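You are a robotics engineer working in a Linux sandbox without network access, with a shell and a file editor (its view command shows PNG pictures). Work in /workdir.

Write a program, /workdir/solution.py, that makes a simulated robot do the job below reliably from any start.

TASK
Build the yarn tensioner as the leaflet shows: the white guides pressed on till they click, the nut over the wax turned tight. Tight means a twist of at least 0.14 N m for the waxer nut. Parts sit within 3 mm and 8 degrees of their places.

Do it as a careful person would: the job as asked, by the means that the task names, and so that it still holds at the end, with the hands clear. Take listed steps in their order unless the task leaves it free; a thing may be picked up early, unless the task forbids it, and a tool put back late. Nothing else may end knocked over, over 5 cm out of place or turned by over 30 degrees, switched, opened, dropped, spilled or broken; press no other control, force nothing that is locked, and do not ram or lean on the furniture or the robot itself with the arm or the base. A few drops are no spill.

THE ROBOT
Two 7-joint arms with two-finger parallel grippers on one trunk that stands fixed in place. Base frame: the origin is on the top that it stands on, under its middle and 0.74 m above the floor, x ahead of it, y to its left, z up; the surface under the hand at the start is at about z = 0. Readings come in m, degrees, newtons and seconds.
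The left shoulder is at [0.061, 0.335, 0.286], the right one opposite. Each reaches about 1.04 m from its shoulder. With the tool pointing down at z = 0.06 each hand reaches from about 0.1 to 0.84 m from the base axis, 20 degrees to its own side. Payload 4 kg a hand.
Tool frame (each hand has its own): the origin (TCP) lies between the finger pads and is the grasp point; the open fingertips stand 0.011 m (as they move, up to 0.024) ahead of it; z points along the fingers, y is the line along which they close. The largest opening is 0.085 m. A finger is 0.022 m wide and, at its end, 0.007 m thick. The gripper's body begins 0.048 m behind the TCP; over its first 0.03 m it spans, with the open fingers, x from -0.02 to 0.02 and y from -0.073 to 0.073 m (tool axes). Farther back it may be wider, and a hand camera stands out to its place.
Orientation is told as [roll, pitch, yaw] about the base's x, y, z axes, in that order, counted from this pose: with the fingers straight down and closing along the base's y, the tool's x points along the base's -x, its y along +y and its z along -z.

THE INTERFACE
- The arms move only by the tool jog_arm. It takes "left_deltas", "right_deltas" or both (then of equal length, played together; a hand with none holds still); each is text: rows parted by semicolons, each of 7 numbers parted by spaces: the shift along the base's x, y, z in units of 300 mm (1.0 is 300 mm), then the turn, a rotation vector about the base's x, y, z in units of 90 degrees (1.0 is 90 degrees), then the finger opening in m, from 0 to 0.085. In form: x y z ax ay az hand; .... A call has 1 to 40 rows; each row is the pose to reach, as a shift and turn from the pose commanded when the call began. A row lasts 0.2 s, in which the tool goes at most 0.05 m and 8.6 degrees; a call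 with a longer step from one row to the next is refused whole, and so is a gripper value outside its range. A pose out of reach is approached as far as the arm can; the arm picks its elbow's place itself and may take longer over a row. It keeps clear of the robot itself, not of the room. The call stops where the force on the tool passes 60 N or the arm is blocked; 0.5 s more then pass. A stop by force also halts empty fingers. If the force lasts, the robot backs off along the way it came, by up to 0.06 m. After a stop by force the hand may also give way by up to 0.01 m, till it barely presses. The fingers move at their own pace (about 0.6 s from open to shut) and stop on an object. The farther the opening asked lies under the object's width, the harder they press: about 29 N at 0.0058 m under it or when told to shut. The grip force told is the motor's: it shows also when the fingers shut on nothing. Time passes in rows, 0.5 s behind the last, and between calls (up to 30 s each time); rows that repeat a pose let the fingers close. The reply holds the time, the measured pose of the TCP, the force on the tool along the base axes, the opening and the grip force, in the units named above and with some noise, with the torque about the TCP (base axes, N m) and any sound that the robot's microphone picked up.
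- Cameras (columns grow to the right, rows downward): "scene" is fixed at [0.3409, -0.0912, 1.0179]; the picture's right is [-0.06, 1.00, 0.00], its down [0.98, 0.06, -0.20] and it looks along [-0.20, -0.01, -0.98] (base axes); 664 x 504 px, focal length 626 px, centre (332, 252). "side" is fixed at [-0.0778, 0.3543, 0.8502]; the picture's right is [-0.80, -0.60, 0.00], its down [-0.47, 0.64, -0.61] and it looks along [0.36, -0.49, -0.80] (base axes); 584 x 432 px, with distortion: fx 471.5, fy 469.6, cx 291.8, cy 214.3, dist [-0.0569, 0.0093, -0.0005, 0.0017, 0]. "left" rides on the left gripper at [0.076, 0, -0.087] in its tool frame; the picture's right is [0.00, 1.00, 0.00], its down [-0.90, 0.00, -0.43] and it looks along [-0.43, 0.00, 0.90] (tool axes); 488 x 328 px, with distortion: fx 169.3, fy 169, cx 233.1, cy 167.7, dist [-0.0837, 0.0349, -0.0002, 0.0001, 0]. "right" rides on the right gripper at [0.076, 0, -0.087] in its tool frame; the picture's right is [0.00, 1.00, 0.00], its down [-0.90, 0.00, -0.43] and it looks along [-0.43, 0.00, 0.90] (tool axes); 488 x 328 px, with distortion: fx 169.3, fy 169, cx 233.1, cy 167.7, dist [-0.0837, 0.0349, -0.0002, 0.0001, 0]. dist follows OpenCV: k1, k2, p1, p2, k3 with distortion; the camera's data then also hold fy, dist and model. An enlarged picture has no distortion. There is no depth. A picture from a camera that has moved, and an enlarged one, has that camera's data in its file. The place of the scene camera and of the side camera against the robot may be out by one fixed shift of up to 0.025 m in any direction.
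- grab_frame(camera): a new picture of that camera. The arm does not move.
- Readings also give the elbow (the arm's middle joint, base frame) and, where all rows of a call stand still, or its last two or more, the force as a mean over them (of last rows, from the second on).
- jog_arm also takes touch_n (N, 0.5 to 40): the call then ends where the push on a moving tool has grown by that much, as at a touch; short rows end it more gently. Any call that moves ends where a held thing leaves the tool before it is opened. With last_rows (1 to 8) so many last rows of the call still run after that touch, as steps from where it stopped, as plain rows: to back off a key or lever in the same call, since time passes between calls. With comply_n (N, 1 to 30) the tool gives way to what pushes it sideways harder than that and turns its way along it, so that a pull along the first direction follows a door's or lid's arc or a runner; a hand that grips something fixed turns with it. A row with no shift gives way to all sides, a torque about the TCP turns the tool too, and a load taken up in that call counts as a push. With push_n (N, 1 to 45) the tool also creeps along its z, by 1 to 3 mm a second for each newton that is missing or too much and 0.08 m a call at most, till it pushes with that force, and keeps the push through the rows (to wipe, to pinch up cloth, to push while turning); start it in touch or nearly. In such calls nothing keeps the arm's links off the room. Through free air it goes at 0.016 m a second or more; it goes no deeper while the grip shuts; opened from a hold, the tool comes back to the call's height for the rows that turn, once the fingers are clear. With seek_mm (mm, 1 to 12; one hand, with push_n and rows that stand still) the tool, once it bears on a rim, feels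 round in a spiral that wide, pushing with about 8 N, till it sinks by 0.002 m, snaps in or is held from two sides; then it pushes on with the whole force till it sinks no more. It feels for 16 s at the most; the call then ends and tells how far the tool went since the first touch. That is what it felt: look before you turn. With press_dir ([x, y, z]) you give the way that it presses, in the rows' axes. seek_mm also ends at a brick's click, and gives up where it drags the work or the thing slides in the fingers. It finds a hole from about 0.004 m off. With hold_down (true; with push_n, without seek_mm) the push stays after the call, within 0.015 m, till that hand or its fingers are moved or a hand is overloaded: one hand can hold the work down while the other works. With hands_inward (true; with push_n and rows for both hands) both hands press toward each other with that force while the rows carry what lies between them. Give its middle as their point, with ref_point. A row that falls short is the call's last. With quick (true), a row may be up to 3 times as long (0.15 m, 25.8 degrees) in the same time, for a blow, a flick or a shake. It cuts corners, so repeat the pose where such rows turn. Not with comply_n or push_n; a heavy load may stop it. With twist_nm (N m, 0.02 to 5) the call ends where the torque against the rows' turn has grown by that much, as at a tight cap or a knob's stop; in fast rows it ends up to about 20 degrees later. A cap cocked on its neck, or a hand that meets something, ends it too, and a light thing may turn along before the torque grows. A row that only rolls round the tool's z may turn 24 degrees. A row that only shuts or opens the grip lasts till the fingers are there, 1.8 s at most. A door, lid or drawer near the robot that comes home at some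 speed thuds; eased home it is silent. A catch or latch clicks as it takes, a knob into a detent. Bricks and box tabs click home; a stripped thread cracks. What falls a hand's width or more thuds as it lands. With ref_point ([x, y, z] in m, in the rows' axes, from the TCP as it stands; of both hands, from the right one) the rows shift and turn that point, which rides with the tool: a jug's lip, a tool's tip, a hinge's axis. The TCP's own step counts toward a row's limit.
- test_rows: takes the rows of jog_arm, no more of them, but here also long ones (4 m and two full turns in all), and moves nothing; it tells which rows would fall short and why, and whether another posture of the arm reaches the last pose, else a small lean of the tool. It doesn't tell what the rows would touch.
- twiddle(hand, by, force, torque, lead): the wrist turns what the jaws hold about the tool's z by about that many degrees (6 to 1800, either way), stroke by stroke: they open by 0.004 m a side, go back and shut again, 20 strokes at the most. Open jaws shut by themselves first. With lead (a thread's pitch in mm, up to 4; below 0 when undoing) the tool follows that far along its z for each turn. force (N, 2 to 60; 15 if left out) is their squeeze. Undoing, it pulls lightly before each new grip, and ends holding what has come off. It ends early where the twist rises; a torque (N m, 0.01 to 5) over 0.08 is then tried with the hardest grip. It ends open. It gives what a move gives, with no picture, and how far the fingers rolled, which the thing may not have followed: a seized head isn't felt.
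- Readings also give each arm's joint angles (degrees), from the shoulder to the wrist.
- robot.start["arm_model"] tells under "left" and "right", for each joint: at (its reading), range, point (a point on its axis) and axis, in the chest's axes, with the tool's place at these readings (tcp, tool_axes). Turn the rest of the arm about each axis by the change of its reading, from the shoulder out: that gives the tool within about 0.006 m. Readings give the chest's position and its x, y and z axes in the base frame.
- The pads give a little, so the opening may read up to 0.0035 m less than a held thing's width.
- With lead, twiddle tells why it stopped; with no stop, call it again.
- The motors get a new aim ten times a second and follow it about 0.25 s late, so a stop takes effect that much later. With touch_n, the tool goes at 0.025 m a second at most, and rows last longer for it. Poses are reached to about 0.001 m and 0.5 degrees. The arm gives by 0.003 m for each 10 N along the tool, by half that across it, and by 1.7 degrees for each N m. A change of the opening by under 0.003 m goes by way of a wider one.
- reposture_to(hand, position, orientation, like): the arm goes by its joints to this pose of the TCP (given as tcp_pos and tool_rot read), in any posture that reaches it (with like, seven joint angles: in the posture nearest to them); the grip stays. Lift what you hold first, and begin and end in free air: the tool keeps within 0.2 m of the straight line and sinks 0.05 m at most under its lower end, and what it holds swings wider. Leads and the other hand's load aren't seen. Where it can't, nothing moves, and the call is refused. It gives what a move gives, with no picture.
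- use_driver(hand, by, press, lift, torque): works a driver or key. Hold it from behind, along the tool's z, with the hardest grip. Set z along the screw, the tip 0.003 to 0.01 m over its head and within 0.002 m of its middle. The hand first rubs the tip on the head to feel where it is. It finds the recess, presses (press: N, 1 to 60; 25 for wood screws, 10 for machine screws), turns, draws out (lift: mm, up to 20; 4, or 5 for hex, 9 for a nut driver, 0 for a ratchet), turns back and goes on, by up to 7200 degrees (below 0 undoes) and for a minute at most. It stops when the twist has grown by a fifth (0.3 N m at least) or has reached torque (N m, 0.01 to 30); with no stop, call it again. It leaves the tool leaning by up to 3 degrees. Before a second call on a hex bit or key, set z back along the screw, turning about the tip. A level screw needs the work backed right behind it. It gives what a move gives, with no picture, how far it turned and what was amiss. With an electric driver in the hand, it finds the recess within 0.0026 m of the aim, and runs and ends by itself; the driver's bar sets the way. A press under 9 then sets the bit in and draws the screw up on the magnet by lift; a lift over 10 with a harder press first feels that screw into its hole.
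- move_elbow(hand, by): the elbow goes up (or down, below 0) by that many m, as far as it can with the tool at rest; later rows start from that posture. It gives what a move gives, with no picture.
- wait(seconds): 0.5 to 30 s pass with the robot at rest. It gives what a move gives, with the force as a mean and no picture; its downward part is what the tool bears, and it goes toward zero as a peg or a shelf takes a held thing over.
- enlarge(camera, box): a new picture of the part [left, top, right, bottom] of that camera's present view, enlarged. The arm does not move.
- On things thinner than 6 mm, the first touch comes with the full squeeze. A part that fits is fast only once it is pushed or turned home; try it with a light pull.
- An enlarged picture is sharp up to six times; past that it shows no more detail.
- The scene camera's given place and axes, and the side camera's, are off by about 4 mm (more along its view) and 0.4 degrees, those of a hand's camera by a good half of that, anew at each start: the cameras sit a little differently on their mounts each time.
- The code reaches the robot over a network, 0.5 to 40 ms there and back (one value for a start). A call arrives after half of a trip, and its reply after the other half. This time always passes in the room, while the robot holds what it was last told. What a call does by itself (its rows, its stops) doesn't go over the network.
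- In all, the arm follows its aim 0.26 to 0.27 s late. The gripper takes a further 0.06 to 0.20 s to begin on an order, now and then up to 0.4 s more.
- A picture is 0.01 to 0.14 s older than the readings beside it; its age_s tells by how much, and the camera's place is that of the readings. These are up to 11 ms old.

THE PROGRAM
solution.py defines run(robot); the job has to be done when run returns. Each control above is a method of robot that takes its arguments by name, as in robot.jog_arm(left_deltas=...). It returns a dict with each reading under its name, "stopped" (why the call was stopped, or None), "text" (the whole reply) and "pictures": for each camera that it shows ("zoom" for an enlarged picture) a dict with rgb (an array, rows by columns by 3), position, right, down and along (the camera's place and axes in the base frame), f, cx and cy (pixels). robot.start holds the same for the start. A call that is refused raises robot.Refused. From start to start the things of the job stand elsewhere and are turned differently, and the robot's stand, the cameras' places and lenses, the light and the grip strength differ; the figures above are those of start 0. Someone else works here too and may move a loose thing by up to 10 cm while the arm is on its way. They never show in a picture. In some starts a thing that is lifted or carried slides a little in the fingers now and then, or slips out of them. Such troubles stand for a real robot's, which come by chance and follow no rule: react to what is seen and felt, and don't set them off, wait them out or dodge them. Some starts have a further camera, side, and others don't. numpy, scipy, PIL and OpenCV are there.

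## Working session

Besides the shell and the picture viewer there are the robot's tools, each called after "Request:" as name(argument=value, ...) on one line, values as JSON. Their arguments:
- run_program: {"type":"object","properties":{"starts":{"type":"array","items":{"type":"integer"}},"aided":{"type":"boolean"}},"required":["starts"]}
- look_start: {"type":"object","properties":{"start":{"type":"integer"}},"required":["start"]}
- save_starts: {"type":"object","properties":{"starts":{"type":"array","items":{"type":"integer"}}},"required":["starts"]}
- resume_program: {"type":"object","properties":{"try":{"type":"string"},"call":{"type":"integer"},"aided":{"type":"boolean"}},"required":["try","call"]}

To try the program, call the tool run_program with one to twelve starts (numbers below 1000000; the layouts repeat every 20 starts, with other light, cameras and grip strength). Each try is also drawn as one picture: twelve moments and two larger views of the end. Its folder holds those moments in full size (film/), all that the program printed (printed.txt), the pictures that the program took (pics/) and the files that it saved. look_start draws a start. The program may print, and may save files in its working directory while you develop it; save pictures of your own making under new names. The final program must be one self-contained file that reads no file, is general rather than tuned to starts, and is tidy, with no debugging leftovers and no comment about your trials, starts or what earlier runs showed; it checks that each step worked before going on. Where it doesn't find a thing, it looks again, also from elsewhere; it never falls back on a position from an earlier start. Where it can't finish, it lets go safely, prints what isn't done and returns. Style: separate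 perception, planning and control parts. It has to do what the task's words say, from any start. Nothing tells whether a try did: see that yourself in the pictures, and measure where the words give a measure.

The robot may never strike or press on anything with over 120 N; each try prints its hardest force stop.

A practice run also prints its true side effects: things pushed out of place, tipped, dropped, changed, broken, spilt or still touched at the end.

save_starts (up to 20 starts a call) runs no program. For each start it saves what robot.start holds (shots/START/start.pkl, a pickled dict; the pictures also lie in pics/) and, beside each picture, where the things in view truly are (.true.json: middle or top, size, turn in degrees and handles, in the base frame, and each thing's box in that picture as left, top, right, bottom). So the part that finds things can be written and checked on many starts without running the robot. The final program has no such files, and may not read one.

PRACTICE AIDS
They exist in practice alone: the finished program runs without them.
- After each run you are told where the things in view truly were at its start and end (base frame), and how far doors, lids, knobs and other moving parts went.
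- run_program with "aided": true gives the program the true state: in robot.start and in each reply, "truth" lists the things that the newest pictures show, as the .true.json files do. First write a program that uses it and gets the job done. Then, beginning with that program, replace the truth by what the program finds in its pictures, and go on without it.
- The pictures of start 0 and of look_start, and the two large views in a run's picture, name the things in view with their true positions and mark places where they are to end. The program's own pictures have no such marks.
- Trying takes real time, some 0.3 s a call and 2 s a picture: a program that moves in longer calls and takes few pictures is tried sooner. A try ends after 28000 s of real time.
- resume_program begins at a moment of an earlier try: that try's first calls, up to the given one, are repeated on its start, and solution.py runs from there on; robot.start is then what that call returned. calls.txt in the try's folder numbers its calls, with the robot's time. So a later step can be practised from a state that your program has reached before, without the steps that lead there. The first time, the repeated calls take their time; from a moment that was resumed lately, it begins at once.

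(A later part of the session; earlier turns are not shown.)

```bash
cd /workdir/dev; cat d_view.py d_find.py
```

```text
# ======================================================================================
# Perception
# ======================================================================================

def nudged(pose, twist):
    """The pose shifted by twist[:3] and turned about its own origin by twist[3:] (radians)."""
    return Pose(pose.p + twist[:3], Rotation.from_rotvec(twist[3:]).as_matrix() @ pose.R)


def twist_between(old, new):
    return np.concatenate([new.p - old.p, Rotation.from_matrix(new.R @ old.R.T).as_rotvec()])


def leeway(shift, rotation, R=np.eye(3)):
    """The information matrix of a pose known to so many mm and degrees along the axes R."""
    weights = 1 / np.concatenate([np.multiply(shift, MM * np.ones(3)),
                                  np.radians(rotation) * np.ones(3)]) ** 2
    axes = np.kron(np.eye(2), R)
    return axes @ np.diag(weights) @ axes.T


@dataclass
class Mount:
    """What is known of a hand camera: how it sits off its given place, in its own axes, and
    what colour the bench has in its pictures."""
    error: np.ndarray = field(default_factory=lambda: np.zeros(6))
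    information: np.ndarray = field(default_factory=lambda: leeway(2.0, 0.22))
    bench: np.ndarray = field(default_factory=lambda: np.zeros(3))


def camera_pose(picture):
    axes = np.column_stack([picture[name] for name in ("right", "down", "along")])
    return Pose(np.array(picture["position"]), Rotation.from_matrix(axes).as_matrix())


class View:
    """One undistorted picture of a hand camera, with the pose of the hand that took it."""

    def __init__(self, picture, mount, tool, opening):
        self.rgb, self.mount, self.tool = picture["rgb"], mount, tool
        self.fingers = finger_blocks(opening)
        self.f, self.centre = picture["f"], np.array([picture["cx"], picture["cy"]]) - 0.5
        self.given = camera_pose(picture)
        self.tones = cv2.GaussianBlur(self.rgb.astype(np.float32) + 30, (0, 0), 0.7)

    @property
    def camera(self):
        return self.given @ nudged(Pose(np.zeros(3), np.eye(3)), self.mount.error)

    def project(self, points):
        local = self.camera.local(points)
        return self.centre + self.f * local[..., :2] / np.maximum(local[..., 2:], 1e-6)

    def pixel_size(self, points):
        """The length that a pixel spans at these points."""
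        return np.abs(self.camera.local(points)[..., 2]) / self.f

    def sees(self, points, border=2):
        """Whether the points lie in the picture and not behind the fingers."""
        pixels, size = self.project(points), np.array(self.rgb.shape[1::-1]) - 1
        seen = np.all((pixels > border) & (pixels < size - border), axis=-1)
        local, eye = self.tool.local(points[seen]), self.tool.local(self.camera.p)
        seen[seen] = ~np.any([block.hides(local, eye, 1.2 * MM) for block in self.fingers], axis=0)
        return seen

    def tones_at(self, pixels):
        """Colours, lifted a little off black, at a two-dimensional array of pixels."""
        return cv2.remap(self.tones, pixels.astype(np.float32), None, cv2.INTER_LINEAR,
                         borderMode=cv2.BORDER_REPLICATE)


class EdgeSearch:
    """The picture edges found across a shape's predicted edges, up to reach to either side."""
    STEP, FAINT, PLAIN = 0.5, 0.004, 0.025

    def __init__(self, view, shape, pose, reach, screens=()):
        camera = view.camera
        points, directions, lengths = shape.edges(pose.local(camera.p))
        points, directions = pose.apply(points), directions @ pose.R.T
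        seen = view.sees(points)
        for other, at in screens:
            seen[seen] = ~other.hides(at.local(points[seen]), at.local(camera.p))
        self.points, self.weights = points[seen], lengths[seen] / shape.spacing
        self.share = lengths[seen].sum() / max(lengths.sum(), 1e-9)
        if not seen.any():
            return
        local = camera.local(self.points)
        sheet = np.cross(local, directions[seen] @ camera.R)
        sheet /= np.maximum(np.linalg.norm(sheet[:, :2], axis=1, keepdims=True), 1e-12)
        self.pixel = local[:, 2] / view.f
        self.by_pose = np.hstack([sheet @ camera.R.T,
                                  np.cross(self.points - pose.p, sheet @ camera.R.T)])
        self.by_mount = -np.hstack([sheet, np.cross(local, sheet)])
        self.pixels, self.across = view.project(self.points), sheet[:, :2]
        self._find_edges(view, reach / self.pixel.min() + 3)

    def _find_edges(self, view, span):
        steps = np.arange(-span, span, self.STEP)
        line = self.pixels[:, None] + steps[:, None] * self.across[:, None]
        along = self.across[:, None, ::-1] * [-1, 1]
        before, on, after = (view.tones_at(line + 1.2 * k * along) for k in (-1, 0, 1))
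        slope = np.gradient(before + on + after, axis=1) / (3 * self.STEP)
        slope, skew = (np.sqrt(np.mean(g ** 2, axis=2)) for g in (slope, (after - before) / 2.4))
        left, middle, right = slope[:, :-2], slope[:, 1:-1], slope[:, 2:]
        strength = np.maximum((slope - 1.5 * skew) / on.mean(axis=2) - self.FAINT, 0)[:, 1:-1]
        peak = (middle > left) & (middle >= right)
        self.strength = peak * strength / (strength + self.PLAIN)
        nudge = peak * 0.5 * (left - right) / np.minimum(left - 2 * middle + right, -1e-9)
        self.offsets = (steps[1:-1] + self.STEP * nudge) * self.pixel[:, None]

    def pull(self, moved, blur):
        """Each point's remaining offset to the edges near it, its support, and its spread."""
        blur = np.hypot(blur, 0.5 * self.pixel)
        gaps = self.offsets - moved[:, None]
        votes = self.strength * np.exp(-0.5 * (gaps / blur[:, None]) ** 2)
        total = votes.sum(axis=1)
        return (votes * gaps).sum(axis=1) / (total + 1e-9), total / (total + 0.15), blur


@dataclass
class Fit:
    """A pose fitted to pictures; score tells how much of the shape's outline they show."""
    pose: Pose
    score: float
    information: np.ndarray
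    extent: float


def fit_edges(shape, pose, views, known, blurs=(1.5, 0.7, 0.3), screens=(), calibrate=False):
    """Moves the shape from pose till its edges lie on those of the pictures.

    known is the information matrix of the first pose; blurs (mm) tell how far off an edge is
    looked for in each pass; screens are (shape, pose) pairs that hide things behind them. With
    calibrate, the mounts of the cameras are fitted as well."""
    mounts = list({id(v.mount): v.mount for v in views}.values()) if calibrate else []
    first, errors = pose, [mount.error for mount in mounts]
    prior = block_diag(known, *(mount.information for mount in mounts))
    for blur in np.array(blurs) * MM:
        searches = [(v, EdgeSearch(v, shape, pose, 3 * blur, screens)) for v in views]
        searches = [(s, np.hstack([s.by_pose, *(s.by_mount * (m is v.mount) for m in mounts)]))
                    for v, s in searches if len(s.points)]
        if not searches:
            return Fit(first, 0.0, known, 0.0)
        drift = np.concatenate([twist_between(first, pose),
                                *(m.error - e for m, e in zip(mounts, errors))])
        step = np.zeros(len(prior))
        for narrowing in np.geomspace(1, 0.6, 8):
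            information, gradient, found = prior.copy(), -prior @ (drift + step), 0.0
            for search, slopes in searches:
                gaps, support, spread = search.pull(slopes @ step, blur * narrowing)
                weights = search.weights * support / (2 * spread) ** 2
                information += slopes.T @ (weights[:, None] * slopes)
                gradient += slopes.T @ (weights * gaps)
                found += search.weights @ support
            step += 1.4 * np.linalg.solve(information, gradient)
        pose = nudged(pose, step[:6])
        for i, mount in enumerate(mounts, 1):
            mount.error = mount.error + step[6 * i:6 * i + 6]
    spread = np.linalg.inv(information)
    for i, mount in enumerate(mounts, 1):
        mount.information = np.linalg.inv(spread[6 * i:6 * i + 6, 6 * i:6 * i + 6])
    return Fit(pose, found / sum(s.weights.sum() for s, _ in searches),
               np.linalg.inv(spread[:6, :6]), sum(s.share for s, _ in searches))


HOLE_SHADE = 0.12


def colour_of(tones):
    """Lightness, redness and blueness, as logarithms."""
    red, green, blue = np.moveaxis(np.log(np.maximum(tones, 1.0)), -1, 0)
    return np.stack([(red + green + blue) / 3, red - green, blue - green], axis=-1)


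def likeness(colours, reference):
    """From 0 to 1, how well colours suit a (mean, spread) pair."""
    mean, spread = np.array(reference, np.float32)
    return 1 / (1 + (np.sum(((colours - mean) / spread) ** 2, axis=-1) / 6) ** 2)


def learn_bench_colour(views):
    """Takes the commonest colour in these pictures of one camera for the bench's."""
    views[0].mount.bench = np.median(
        np.concatenate([colour_of(v.tones[::4, ::4]).reshape(-1, 3) for v in views]), axis=0)


def ridges(image, half):
    """What remains of an image where straight lines, 2 * half cells long, fit under it."""
    ends = np.round(half * heading(np.arange(0, 180, 10))[:, :2]).astype(int)
    lines = [cv2.line(np.zeros((2 * half + 1,) * 2, np.uint8), half + end, half - end, 1)
             for end in ends]
    return np.max([cv2.morphologyEx(image, cv2.MORPH_OPEN, line) for line in lines], axis=0)


class Map:
    """Pictures laid flat on a level plane over the bench; rows run along y, columns along x."""
    CORNER, CELL, SIZE = np.array([-0.08, -0.8]), 2 * MM, (420, 800)

    def __init__(self, views, height):
        self.height = height
        self.layers = [self._lay_flat(view) for view in views]
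        self.weight = sum(weight for _, weight in self.layers)

    def _lay_flat(self, view):
        camera = view.camera
        lens = np.array([[view.f, 0, view.centre[0]], [0, view.f, view.centre[1]], [0, 0, 1]])
        rows, columns = np.mgrid[:view.rgb.shape[0]:4, :view.rgb.shape[1]:4] + 1.5
        rays = unit(np.dstack([columns, rows, np.ones_like(rows)]) @ np.linalg.inv(lens).T
                    @ camera.R.T)
        quality = view.sees(camera.p + 0.3 * rays) * np.maximum(-rays[..., 2] - 0.4, 0) ** 2
        quality = cv2.resize(cv2.erode(quality.astype(np.float32), None), view.rgb.shape[1::-1])
        warp = lens @ camera.R.T @ np.column_stack([
            [self.CELL, 0, 0], [0, self.CELL, 0], [*self.CORNER, self.height] - camera.p])
        fine = max(self.CELL * view.f / camera.p[2] / 3, 0.3)
        colours = colour_of(cv2.GaussianBlur(view.tones, (0, 0), fine)) - view.mount.bench
        colours, weight = (cv2.warpPerspective(image.astype(np.float32), warp, self.SIZE,
                                               flags=cv2.INTER_LINEAR | cv2.WARP_INVERSE_MAP)
                           for image in (colours, quality))
        return (colours * (weight[..., None] > 0)).astype(np.float16), weight

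    def place(self, cell):
        return np.array([*(self.CORNER + self.CELL * np.asarray(cell)), self.height])

    def mean(self, measure):
        """A measure of the colours, averaged over the pictures that show each place."""
        total = sum(measure(colours.astype(np.float32)) * weight for colours, weight in self.layers)
        return total / (self.weight + 1e-4)

    def rectangles(self, block, colour, count, yaws=range(0, 180, 3)):
        """The poses at which the block's footprint best fills a patch of that colour."""
        seen = (self.weight > 1e-3).astype(np.float32)
        image = cv2.resize(np.dstack([seen * self.mean(lambda c: likeness(c, colour)), seen]),
                           None, fx=0.5, fy=0.5, interpolation=cv2.INTER_AREA)
        inner = np.round(block.half[:2] / self.CELL / 2).astype(int) * 2 + 1
        found, side = [], 460
        for yaw in yaws:
            R = turn(UP, yaw)[:2, :2]
            warp = np.column_stack([R, np.array(image.shape[1::-1]) / 2 - R @ [side / 2, side / 2]])
            turned = cv2.warpAffine(image, warp, (side, side),
                                    flags=cv2.INTER_LINEAR | cv2.WARP_INVERSE_MAP)
            inside, whole = (cv2.boxFilter(turned, -1, tuple(map(int, size)), normalize=False)
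                             for size in (inner, inner + 8))
            score = (inside[..., 0] / (0.7 * inside[..., 1] + 0.3 * inner.prod())
                     - (whole - inside)[..., 0] / ((whole - inside)[..., 1] + 20))
            for _ in range(count):
                _, best, _, cell = cv2.minMaxLoc(score)
                middle = self.place(2 * warp @ [*cell, 1] + 0.5) * [1, 1, 0]
                found.append((best, Pose(middle, turn(UP, yaw))))
                cv2.circle(score, cell, int(inner.min()), -1, -1)
        chosen = []
        for score, pose in sorted(found, key=lambda item: -item[0]):
            if score > 0.2 and all(np.linalg.norm(pose.p - other.p) > 1.8 * block.half[:2].min()
                                   for other in chosen):
                chosen.append(pose)
        return [pose.shifted(-pose.R @ (block.middle * [1, 1, 0])) for pose in chosen[:count]]

    def spots(self):
        """The places where something stands out from its surroundings, as a blob or by detail."""
        places = []
        for size, cap, blur, least in ((35, 0.4, 3, 0.07), (9, 0.15, 4, 0.013)):
            def contrast(colours):
                coded = np.clip(128 + colours * [110, 220, 220], 0, 255).astype(np.uint8)
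                apart = cv2.absdiff(coded, cv2.medianBlur(coded, size)).astype(np.float32) / 110
                return np.clip(np.linalg.norm(apart, axis=2) - 0.02, 0, cap)

            salience = cv2.GaussianBlur(self.mean(contrast), (0, 0), blur)
            salience -= 0.8 * ridges(salience, 20)
            peaks = (salience >= cv2.dilate(salience, np.ones((11, 11)))) & (salience > least)
            for cell in np.argwhere(peaks)[np.argsort(-salience[peaks])]:
                place = self.place(cell[::-1])
                if all(np.linalg.norm(place - other) > 10 * MM for other in places):
                    places.append(place)
        return places


def best_views(views, point, count):
    """The pictures that show a place whole and most sharply."""
    around = point + 0.028 * heading(np.arange(0, 360, 45))
    cost = [v.pixel_size(point) / max(unit(v.camera.p - point)[2], 0.1)
            / (v.sees(around).mean() + 1e-3) ** 4 for v in views]
    return [views[i] for i in np.argsort(cost)[:count] if views[i].sees(point[None])[0]]


class Patch:
    """The edges round a point, as a camera aimed at that point would show them."""
    PIXEL, HALF, REACH, BINS = 0.9 * MM, 48, 17, 8

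    def __init__(self, view, point):
        self.eye, self.point = view.camera.p, point
        self.R = frame_about(point - self.eye)
        across = np.arange(-self.HALF, self.HALF + 1) * self.PIXEL
        places = point + np.dstack(np.meshgrid(across, across)) @ self.R[:, :2].T
        fine = max(0.4 * self.PIXEL / view.pixel_size(point), 0.3)
        tones = cv2.remap(cv2.GaussianBlur(view.tones, (0, 0), fine),
                          view.project(places).astype(np.float32), None, cv2.INTER_LINEAR,
                          borderMode=cv2.BORDER_REPLICATE)
        self.colours = colour_of(tones) - view.mount.bench
        down, right = np.gradient(np.log(tones), axis=(0, 1))
        slopes = np.array([np.sqrt(np.mean((c * right + s * down) ** 2, axis=2))
                           for c, s, _ in heading(np.arange(self.BINS) * 180 / self.BINS)])
        slopes = np.maximum(slopes - 1.2 * np.roll(slopes, self.BINS // 2, axis=0) - 0.008, 0)
        edges = (view.sees(places) * slopes / (slopes + 0.04)).astype(np.float32)
        self.windows = sliding_window_view(edges, (2 * self.REACH + 1,) * 2, axis=(1, 2))

    @classmethod
    @lru_cache(maxsize=None)
    def templates(cls, kind):
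        """The kind's outline for all directions of its axis, in the patch's axes and pixels."""
        axes, outlines, eye = [], [], np.array([0, 0, -0.3])
        for slant in np.arange(0, 91 if kind.reversible else 181, 10):
            R = turn([0, 1, 0], 180 - slant)
            points, directions, lengths = kind.shape.edges(R.T @ eye)
            picks = np.searchsorted(np.cumsum(lengths), np.linspace(0, 0.99 * lengths.sum(), 100))
            points, directions = points[picks] @ R.T, directions[picks] @ R.T
            points = points / (1 - points[:, 2:] / eye[2]) / cls.PIXEL
            count = int(32 * np.sin(np.radians(slant))) + 1
            for spin in turn(UP, np.arange(count) * 360 / count):
                x, y, _ = (directions @ spin.T).T
                bins = np.round(np.arctan2(x, -y) / np.pi * cls.BINS).astype(int) % cls.BINS
                x, y, _ = np.round(points @ spin.T).astype(int).T + cls.HALF - cls.REACH
                axes.append(spin @ R[:, 2])
                outlines.append((bins, y, x))
        return np.array(axes), outlines

    def suits(self, kind):
        """Whether enough of the patch's middle has the kind's colour."""
        middle = slice(self.HALF - 14, self.HALF + 15)
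        return np.mean(likeness(self.colours[middle, middle], kind.colour) > 0.5) > 0.1

    def match(self, kind):
        """For each direction of the kind's axis: the axis, the best place and its score."""
        axes, outlines = self.templates(kind)
        scores = np.array([self.windows[outline].mean(axis=0) for outline in outlines])
        best = scores.reshape(len(scores), -1).argmax(axis=1)
        shifts = np.column_stack(np.unravel_index(best, scores.shape[1:])[::-1]) - self.REACH
        axes = axes @ self.R.T
        if kind.reversible:
            axes *= np.where(axes[:, 2:] < 0, -1, 1)
        return axes, self.point + self.PIXEL * shifts @ self.R[:, :2].T, scores.max(axis=(1, 2))


def colour_match(part, views):
    """From 0 to 1, how much of the part's surface has the kind's colour in the pictures."""
    kind, pose, shares = part.kind, part.pose, []
    for view in views:
        skin = kind.skin[::3][~kind.shape.hides(kind.skin[::3], pose.local(view.camera.p))]
        points = pose.apply(0.85 * skin)
        points = points[view.sees(points)]
        if len(points):
            colours = colour_of(view.tones_at(view.project(points)[None])) - view.mount.bench
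            shares.append(likeness(colours, kind.colour).mean())
    return np.mean(shares) if shares else 0.0


def hole_at_foot(pose, views):
    """Above zero if the pictures show a guide's hole at its foot, below zero if at its head."""
    evidence, circle = 0.0, heading(np.arange(0, 360, 30))
    for view, end in product(views, (-1, 1)):
        middle = pose.p + end * GUIDE.body.top * pose.axis
        facing = end * pose.axis @ unit(view.camera.p - middle)
        if facing > 0.25 and view.sees(middle[None])[0]:
            rings = middle + np.multiply.outer([1.7 * MM, 5.8 * MM], circle @ pose.R.T)
            inner, outer = np.median(colour_of(view.tones_at(view.project(rings)))[..., 0], axis=1)
            evidence -= end * facing * np.clip((outer - inner) / HOLE_SHADE - 1, -1, 1)
    return evidence


def squared(pose, views):
    """The wax roll's pose, spun till its x axis runs along a side of its square hole."""
    fits = [fit_edges(WAX_HOLE, pose @ spun(spin), views, leeway(0.5, (0.5, 0.5, 8), pose.R),
                      (0.6, 0.3, 0.2)) for spin in range(-45, 45, 15)]
    best = max(fits, key=lambda fit: fit.score)
    return Pose(pose.p, frame_about(pose.axis, best.pose.R[:, 0]))


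def fit_loose(kind, pose, views):
    """Fits a part that rests on something; a nearly upright or level axis is taken to be so."""
    known = leeway((5, 5, 2), 0.2 if pose.axis[2] == 1 else 10)
    fit = fit_edges(kind.shape, pose, views, known, (1.6, 0.8))
    axis, slack = fit.pose.axis, 6.0
    if abs(axis[2]) > np.cos(np.radians(7)):
        axis, slack = np.sign(axis[2]) * UP, 0.2
    elif abs(axis[2]) < np.sin(np.radians(6)):
        axis, slack = unit(axis * [1, 1, 0]), (0.2, 5, 0.2)
    if kind.reversible and axis[2] < 0 or kind is GUIDE and hole_at_foot(fit.pose, views) < -0.2:
        axis = -axis
    pose = Pose(fit.pose.p, frame_about(axis, UP if abs(axis[2]) < 0.9 else None))
    known = leeway(2.0, slack, pose.R[:, [1, 0, 2]])
    return fit_edges(kind.shape, pose, views, known, (0.7, 0.35))


def plausibility(part, scene):
    """About 1 for a part that can lie like that; less if it would float, sink in or topple."""
    gaps = clearance(scene.obstacles(but=part), part.skin[:, None]) + 1.3 * MM
    bearing = part.skin[gaps < gaps.min() + 2.5 * MM] - part.pose.p
    overhang = (bearing @ heading(np.arange(0, 360, 20)).T).min(axis=0).max()
    on_bed = BED_PLATE.distance(scene.bed.local(part.pose.p * [1, 1, 0])) < 1 * MM
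    return (np.interp(abs(gaps.min()), [4 * MM, 20 * MM], [1, 0.5])
            * np.interp(overhang, [2 * MM, 6 * MM], [1, 0.8]) * (0.75 if on_bed else 1)
            * np.interp(part.pose.axis[2], [-0.3, -0.2, 0.99, 0.995], [0.9, 1, 1, 1.08]))


def recognise(kind, patch, views, scene):
    """Parts of this kind at the poses that the patch suggests, each with its credibility."""
    axes, places, scores = patch.match(kind)
    upright = np.argmin(angle_between(axes, UP))
    tries = [(UP, places[upright])] if scores[upright] > max(0.55 * scores.max(), 0.12) else []
    for i in np.argsort(-scores):
        if len(tries) == 4 or scores[i] < max(0.8 * scores.max(), 0.15):
            break
        if all(angle_between(axes[i], axis) > (8 if axis is UP else 22) for axis, _ in tries):
            tries.append((axes[i], places[i]))
    for axis, place in tries:
        pose, ray = Pose(place, frame_about(axis)), place - patch.eye
        for _ in range(2):
            pose = pose.shifted(ray * (scene.resting(kind, pose).p - pose.p)[2] / ray[2])
        fit = fit_loose(kind, pose, views)
        part = Part(kind, fit.pose)
        part.credibility = (fit.score * (0.6 + 0.4 * colour_match(part, views))
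                            * plausibility(part, scene))
        yield part


def examine(point, views, scene, kinds, patch_count=1, view_count=3):
    """The likeliest part of these kinds near a point, or None if nothing suggests one."""
    views = best_views(views, point, view_count)
    patches = [Patch(view, point) for view in views]
    found = [part for kind in kinds if any(patch.suits(kind) for patch in patches)
             for patch in patches[:patch_count] for part in recognise(kind, patch, views, scene)]
    return max(found, key=lambda part: part.credibility, default=None)


def find_parts(views, scene):
    """Adds the missing parts that these pictures show to the scene; returns doubtful places."""
    kinds, guesses = [kind for kind in KINDS if scene.missing(kind) > 0], []
    for spot in Map(views, 12 * MM).spots():
        taken = scene.obstacles() + [(part.kind.body, part.pose, 8 * MM)
                                     for part in guesses if part.credibility > 0.5]
        if scene.on_bench(spot) and clearance(taken, spot[None, None] + UP * 7 * MM)[0] > 0:
            part = examine(spot, views, scene, kinds)
            guesses += [part] if part else []
    doubtful = []
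    for part in sorted(guesses, key=lambda guess: -guess.credibility):
        if any(part.overlaps(other) for other in scene.loose):
            continue
        if part.credibility > 0.3 and scene.missing(part.kind) > 0:
            scene.loose.append(part)
        elif all(np.linalg.norm(part.pose.p - place) > 0.02 for place in doubtful):
            doubtful.append(part.pose.p)
    return doubtful


def flat(shift, sink, rotation):
    """The leeway of something that lies flat: mm across, mm in height, degrees about upright."""
    return leeway((shift, shift, sink), (0.2, 0.2, rotation))


def find_leaflet(views):
    found = Map(views, 0.0).rectangles(LEAFLET_HEM, PAPER_COLOUR, 1, range(-110, -69))
    return found[0] if found else None


def find_boards(views):
    return [fit_edges(Shape(BOARD, spacing=8), pose, best_views(views, pose.p, 6),
                      flat(6, 0.1, 2), (4, 2, 1)).pose
            for pose in Map(views, 9 * MM).rectangles(BOARD, BOARD_COLOUR, 2)]


def find_bed(views, scene):
    """The bed's pose from no knowledge of it, or None."""
    fits = [fit_edges(scene.bed_shape(), pose @ spun(way), best_views(views, pose.p, 4),
                      flat(8, 0.5, 3), (4, 2, 1))
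            for pose in Map(views, PLATE * MM).rectangles(BED_PLATE, BED_COLOUR, 2)
            for way in (0, 180)]
    return max(fits, key=lambda fit: fit.score).pose if fits else None


def fit_bed(views, scene, screens=(), calibrate=False):
    """Measures the bed near where it was last seen, looking wider if it is not quite there."""
    shape = scene.bed_shape()
    fits = []
    for shift, blurs in ((2, (1.2, 0.6, 0.3)), (10, (4, 2.2, 1.2, 0.6, 0.3))):
        if calibrate and shift < 10:
            continue
        fits.append(fit_edges(shape, scene.bed, views, flat(shift, 1.5, shift / 2), blurs,
                              screens, calibrate))
        if fits[-1].score > 0.55:
            break
    return max(fits, key=lambda fit: fit.score)


def fit_again(part, view, scene):
    """The part's pose as one more picture shows it, or None if it is no longer there."""
    fit = fit_edges(part.kind.shape, part.pose, [view], leeway((1.5, 1.5, 0.8), 0.3),
                    (1.6, 0.8, 0.35), [(scene.bed_shape(), scene.bed)])
    near = np.linalg.norm(fit.pose.p - part.pose.p) < 5 * MM
    return fit.pose if near and fit.score > 0.4 else None


def between_pads(pose):
    """A pose in the tool frame as the closing pads leave it: in their middle and along them."""
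    return Pose(pose.p * [1, 0, 1], turn_between(pose.axis, pose.axis * [1, 0, 1]) @ pose.R)


def fit_held(load, view):
    """Measures a part in the fingers; load has its last known pose in the tool frame.

    If it is not where it was, it is looked for as having slid or swung between the pads."""
    kind, pose = load.kind, view.tool @ load.pose

    def fit_from(start, slide, swing):
        known = leeway((slide, 0.3, 2 * slide), (0.5, swing, 0.5), frame_about(
            start.axis, np.cross(view.tool.R[:, 1], start.axis)))
        return fit_edges(kind.shape, start, [view], known, (1.2, 0.6, 0.3))

    best = fit_from(pose, 0.7, 2.0)
    if best.score < 0.55:
        fits = [fit_from(Pose(pose.p + view.tool.R[:, 0] * across * MM - UP * down * MM,
                              turn(view.tool.R[:, 1], swing) @ pose.R), 2.0, 8.0)
                for across, down, swing in product((-4, 0, 4), (-3, 2, 7), (-15, 0, 15))]
        best = max([best] + [fit for fit in fits if fit.score > best.score + 0.08],
                   key=lambda fit: fit.score)
    pose = squared(best.pose, [view]) if kind is WAX else best.pose
    return Part(kind, view.tool.inverse() @ pose, best.score)


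def find_on_post(seat, views, scene):
    """The seat's part if it sits on its post at any height, else None."""
    screens, found = [(scene.bed_shape(), scene.bed)], []
    for rise in np.arange(0, seat.travel + 2 * MM, 4 * MM):
        fit = fit_edges(seat.kind.shape, (scene.bed @ seat.pose).shifted(UP * rise), views,
                        leeway((0.5, 0.5, 2.5), (1.5, 1.5, 0.5)), (1.2, 0.6, 0.35), screens)
        part = Part(seat.kind, fit.pose)
        part.credibility = fit.score * (0.6 + 0.4 * colour_match(part, views)) * (
            1.0 if rise else 1.1)
        found.append(part)
    best = max(found, key=lambda part: part.credibility)
    return best if best.credibility > 0.4 else None
```

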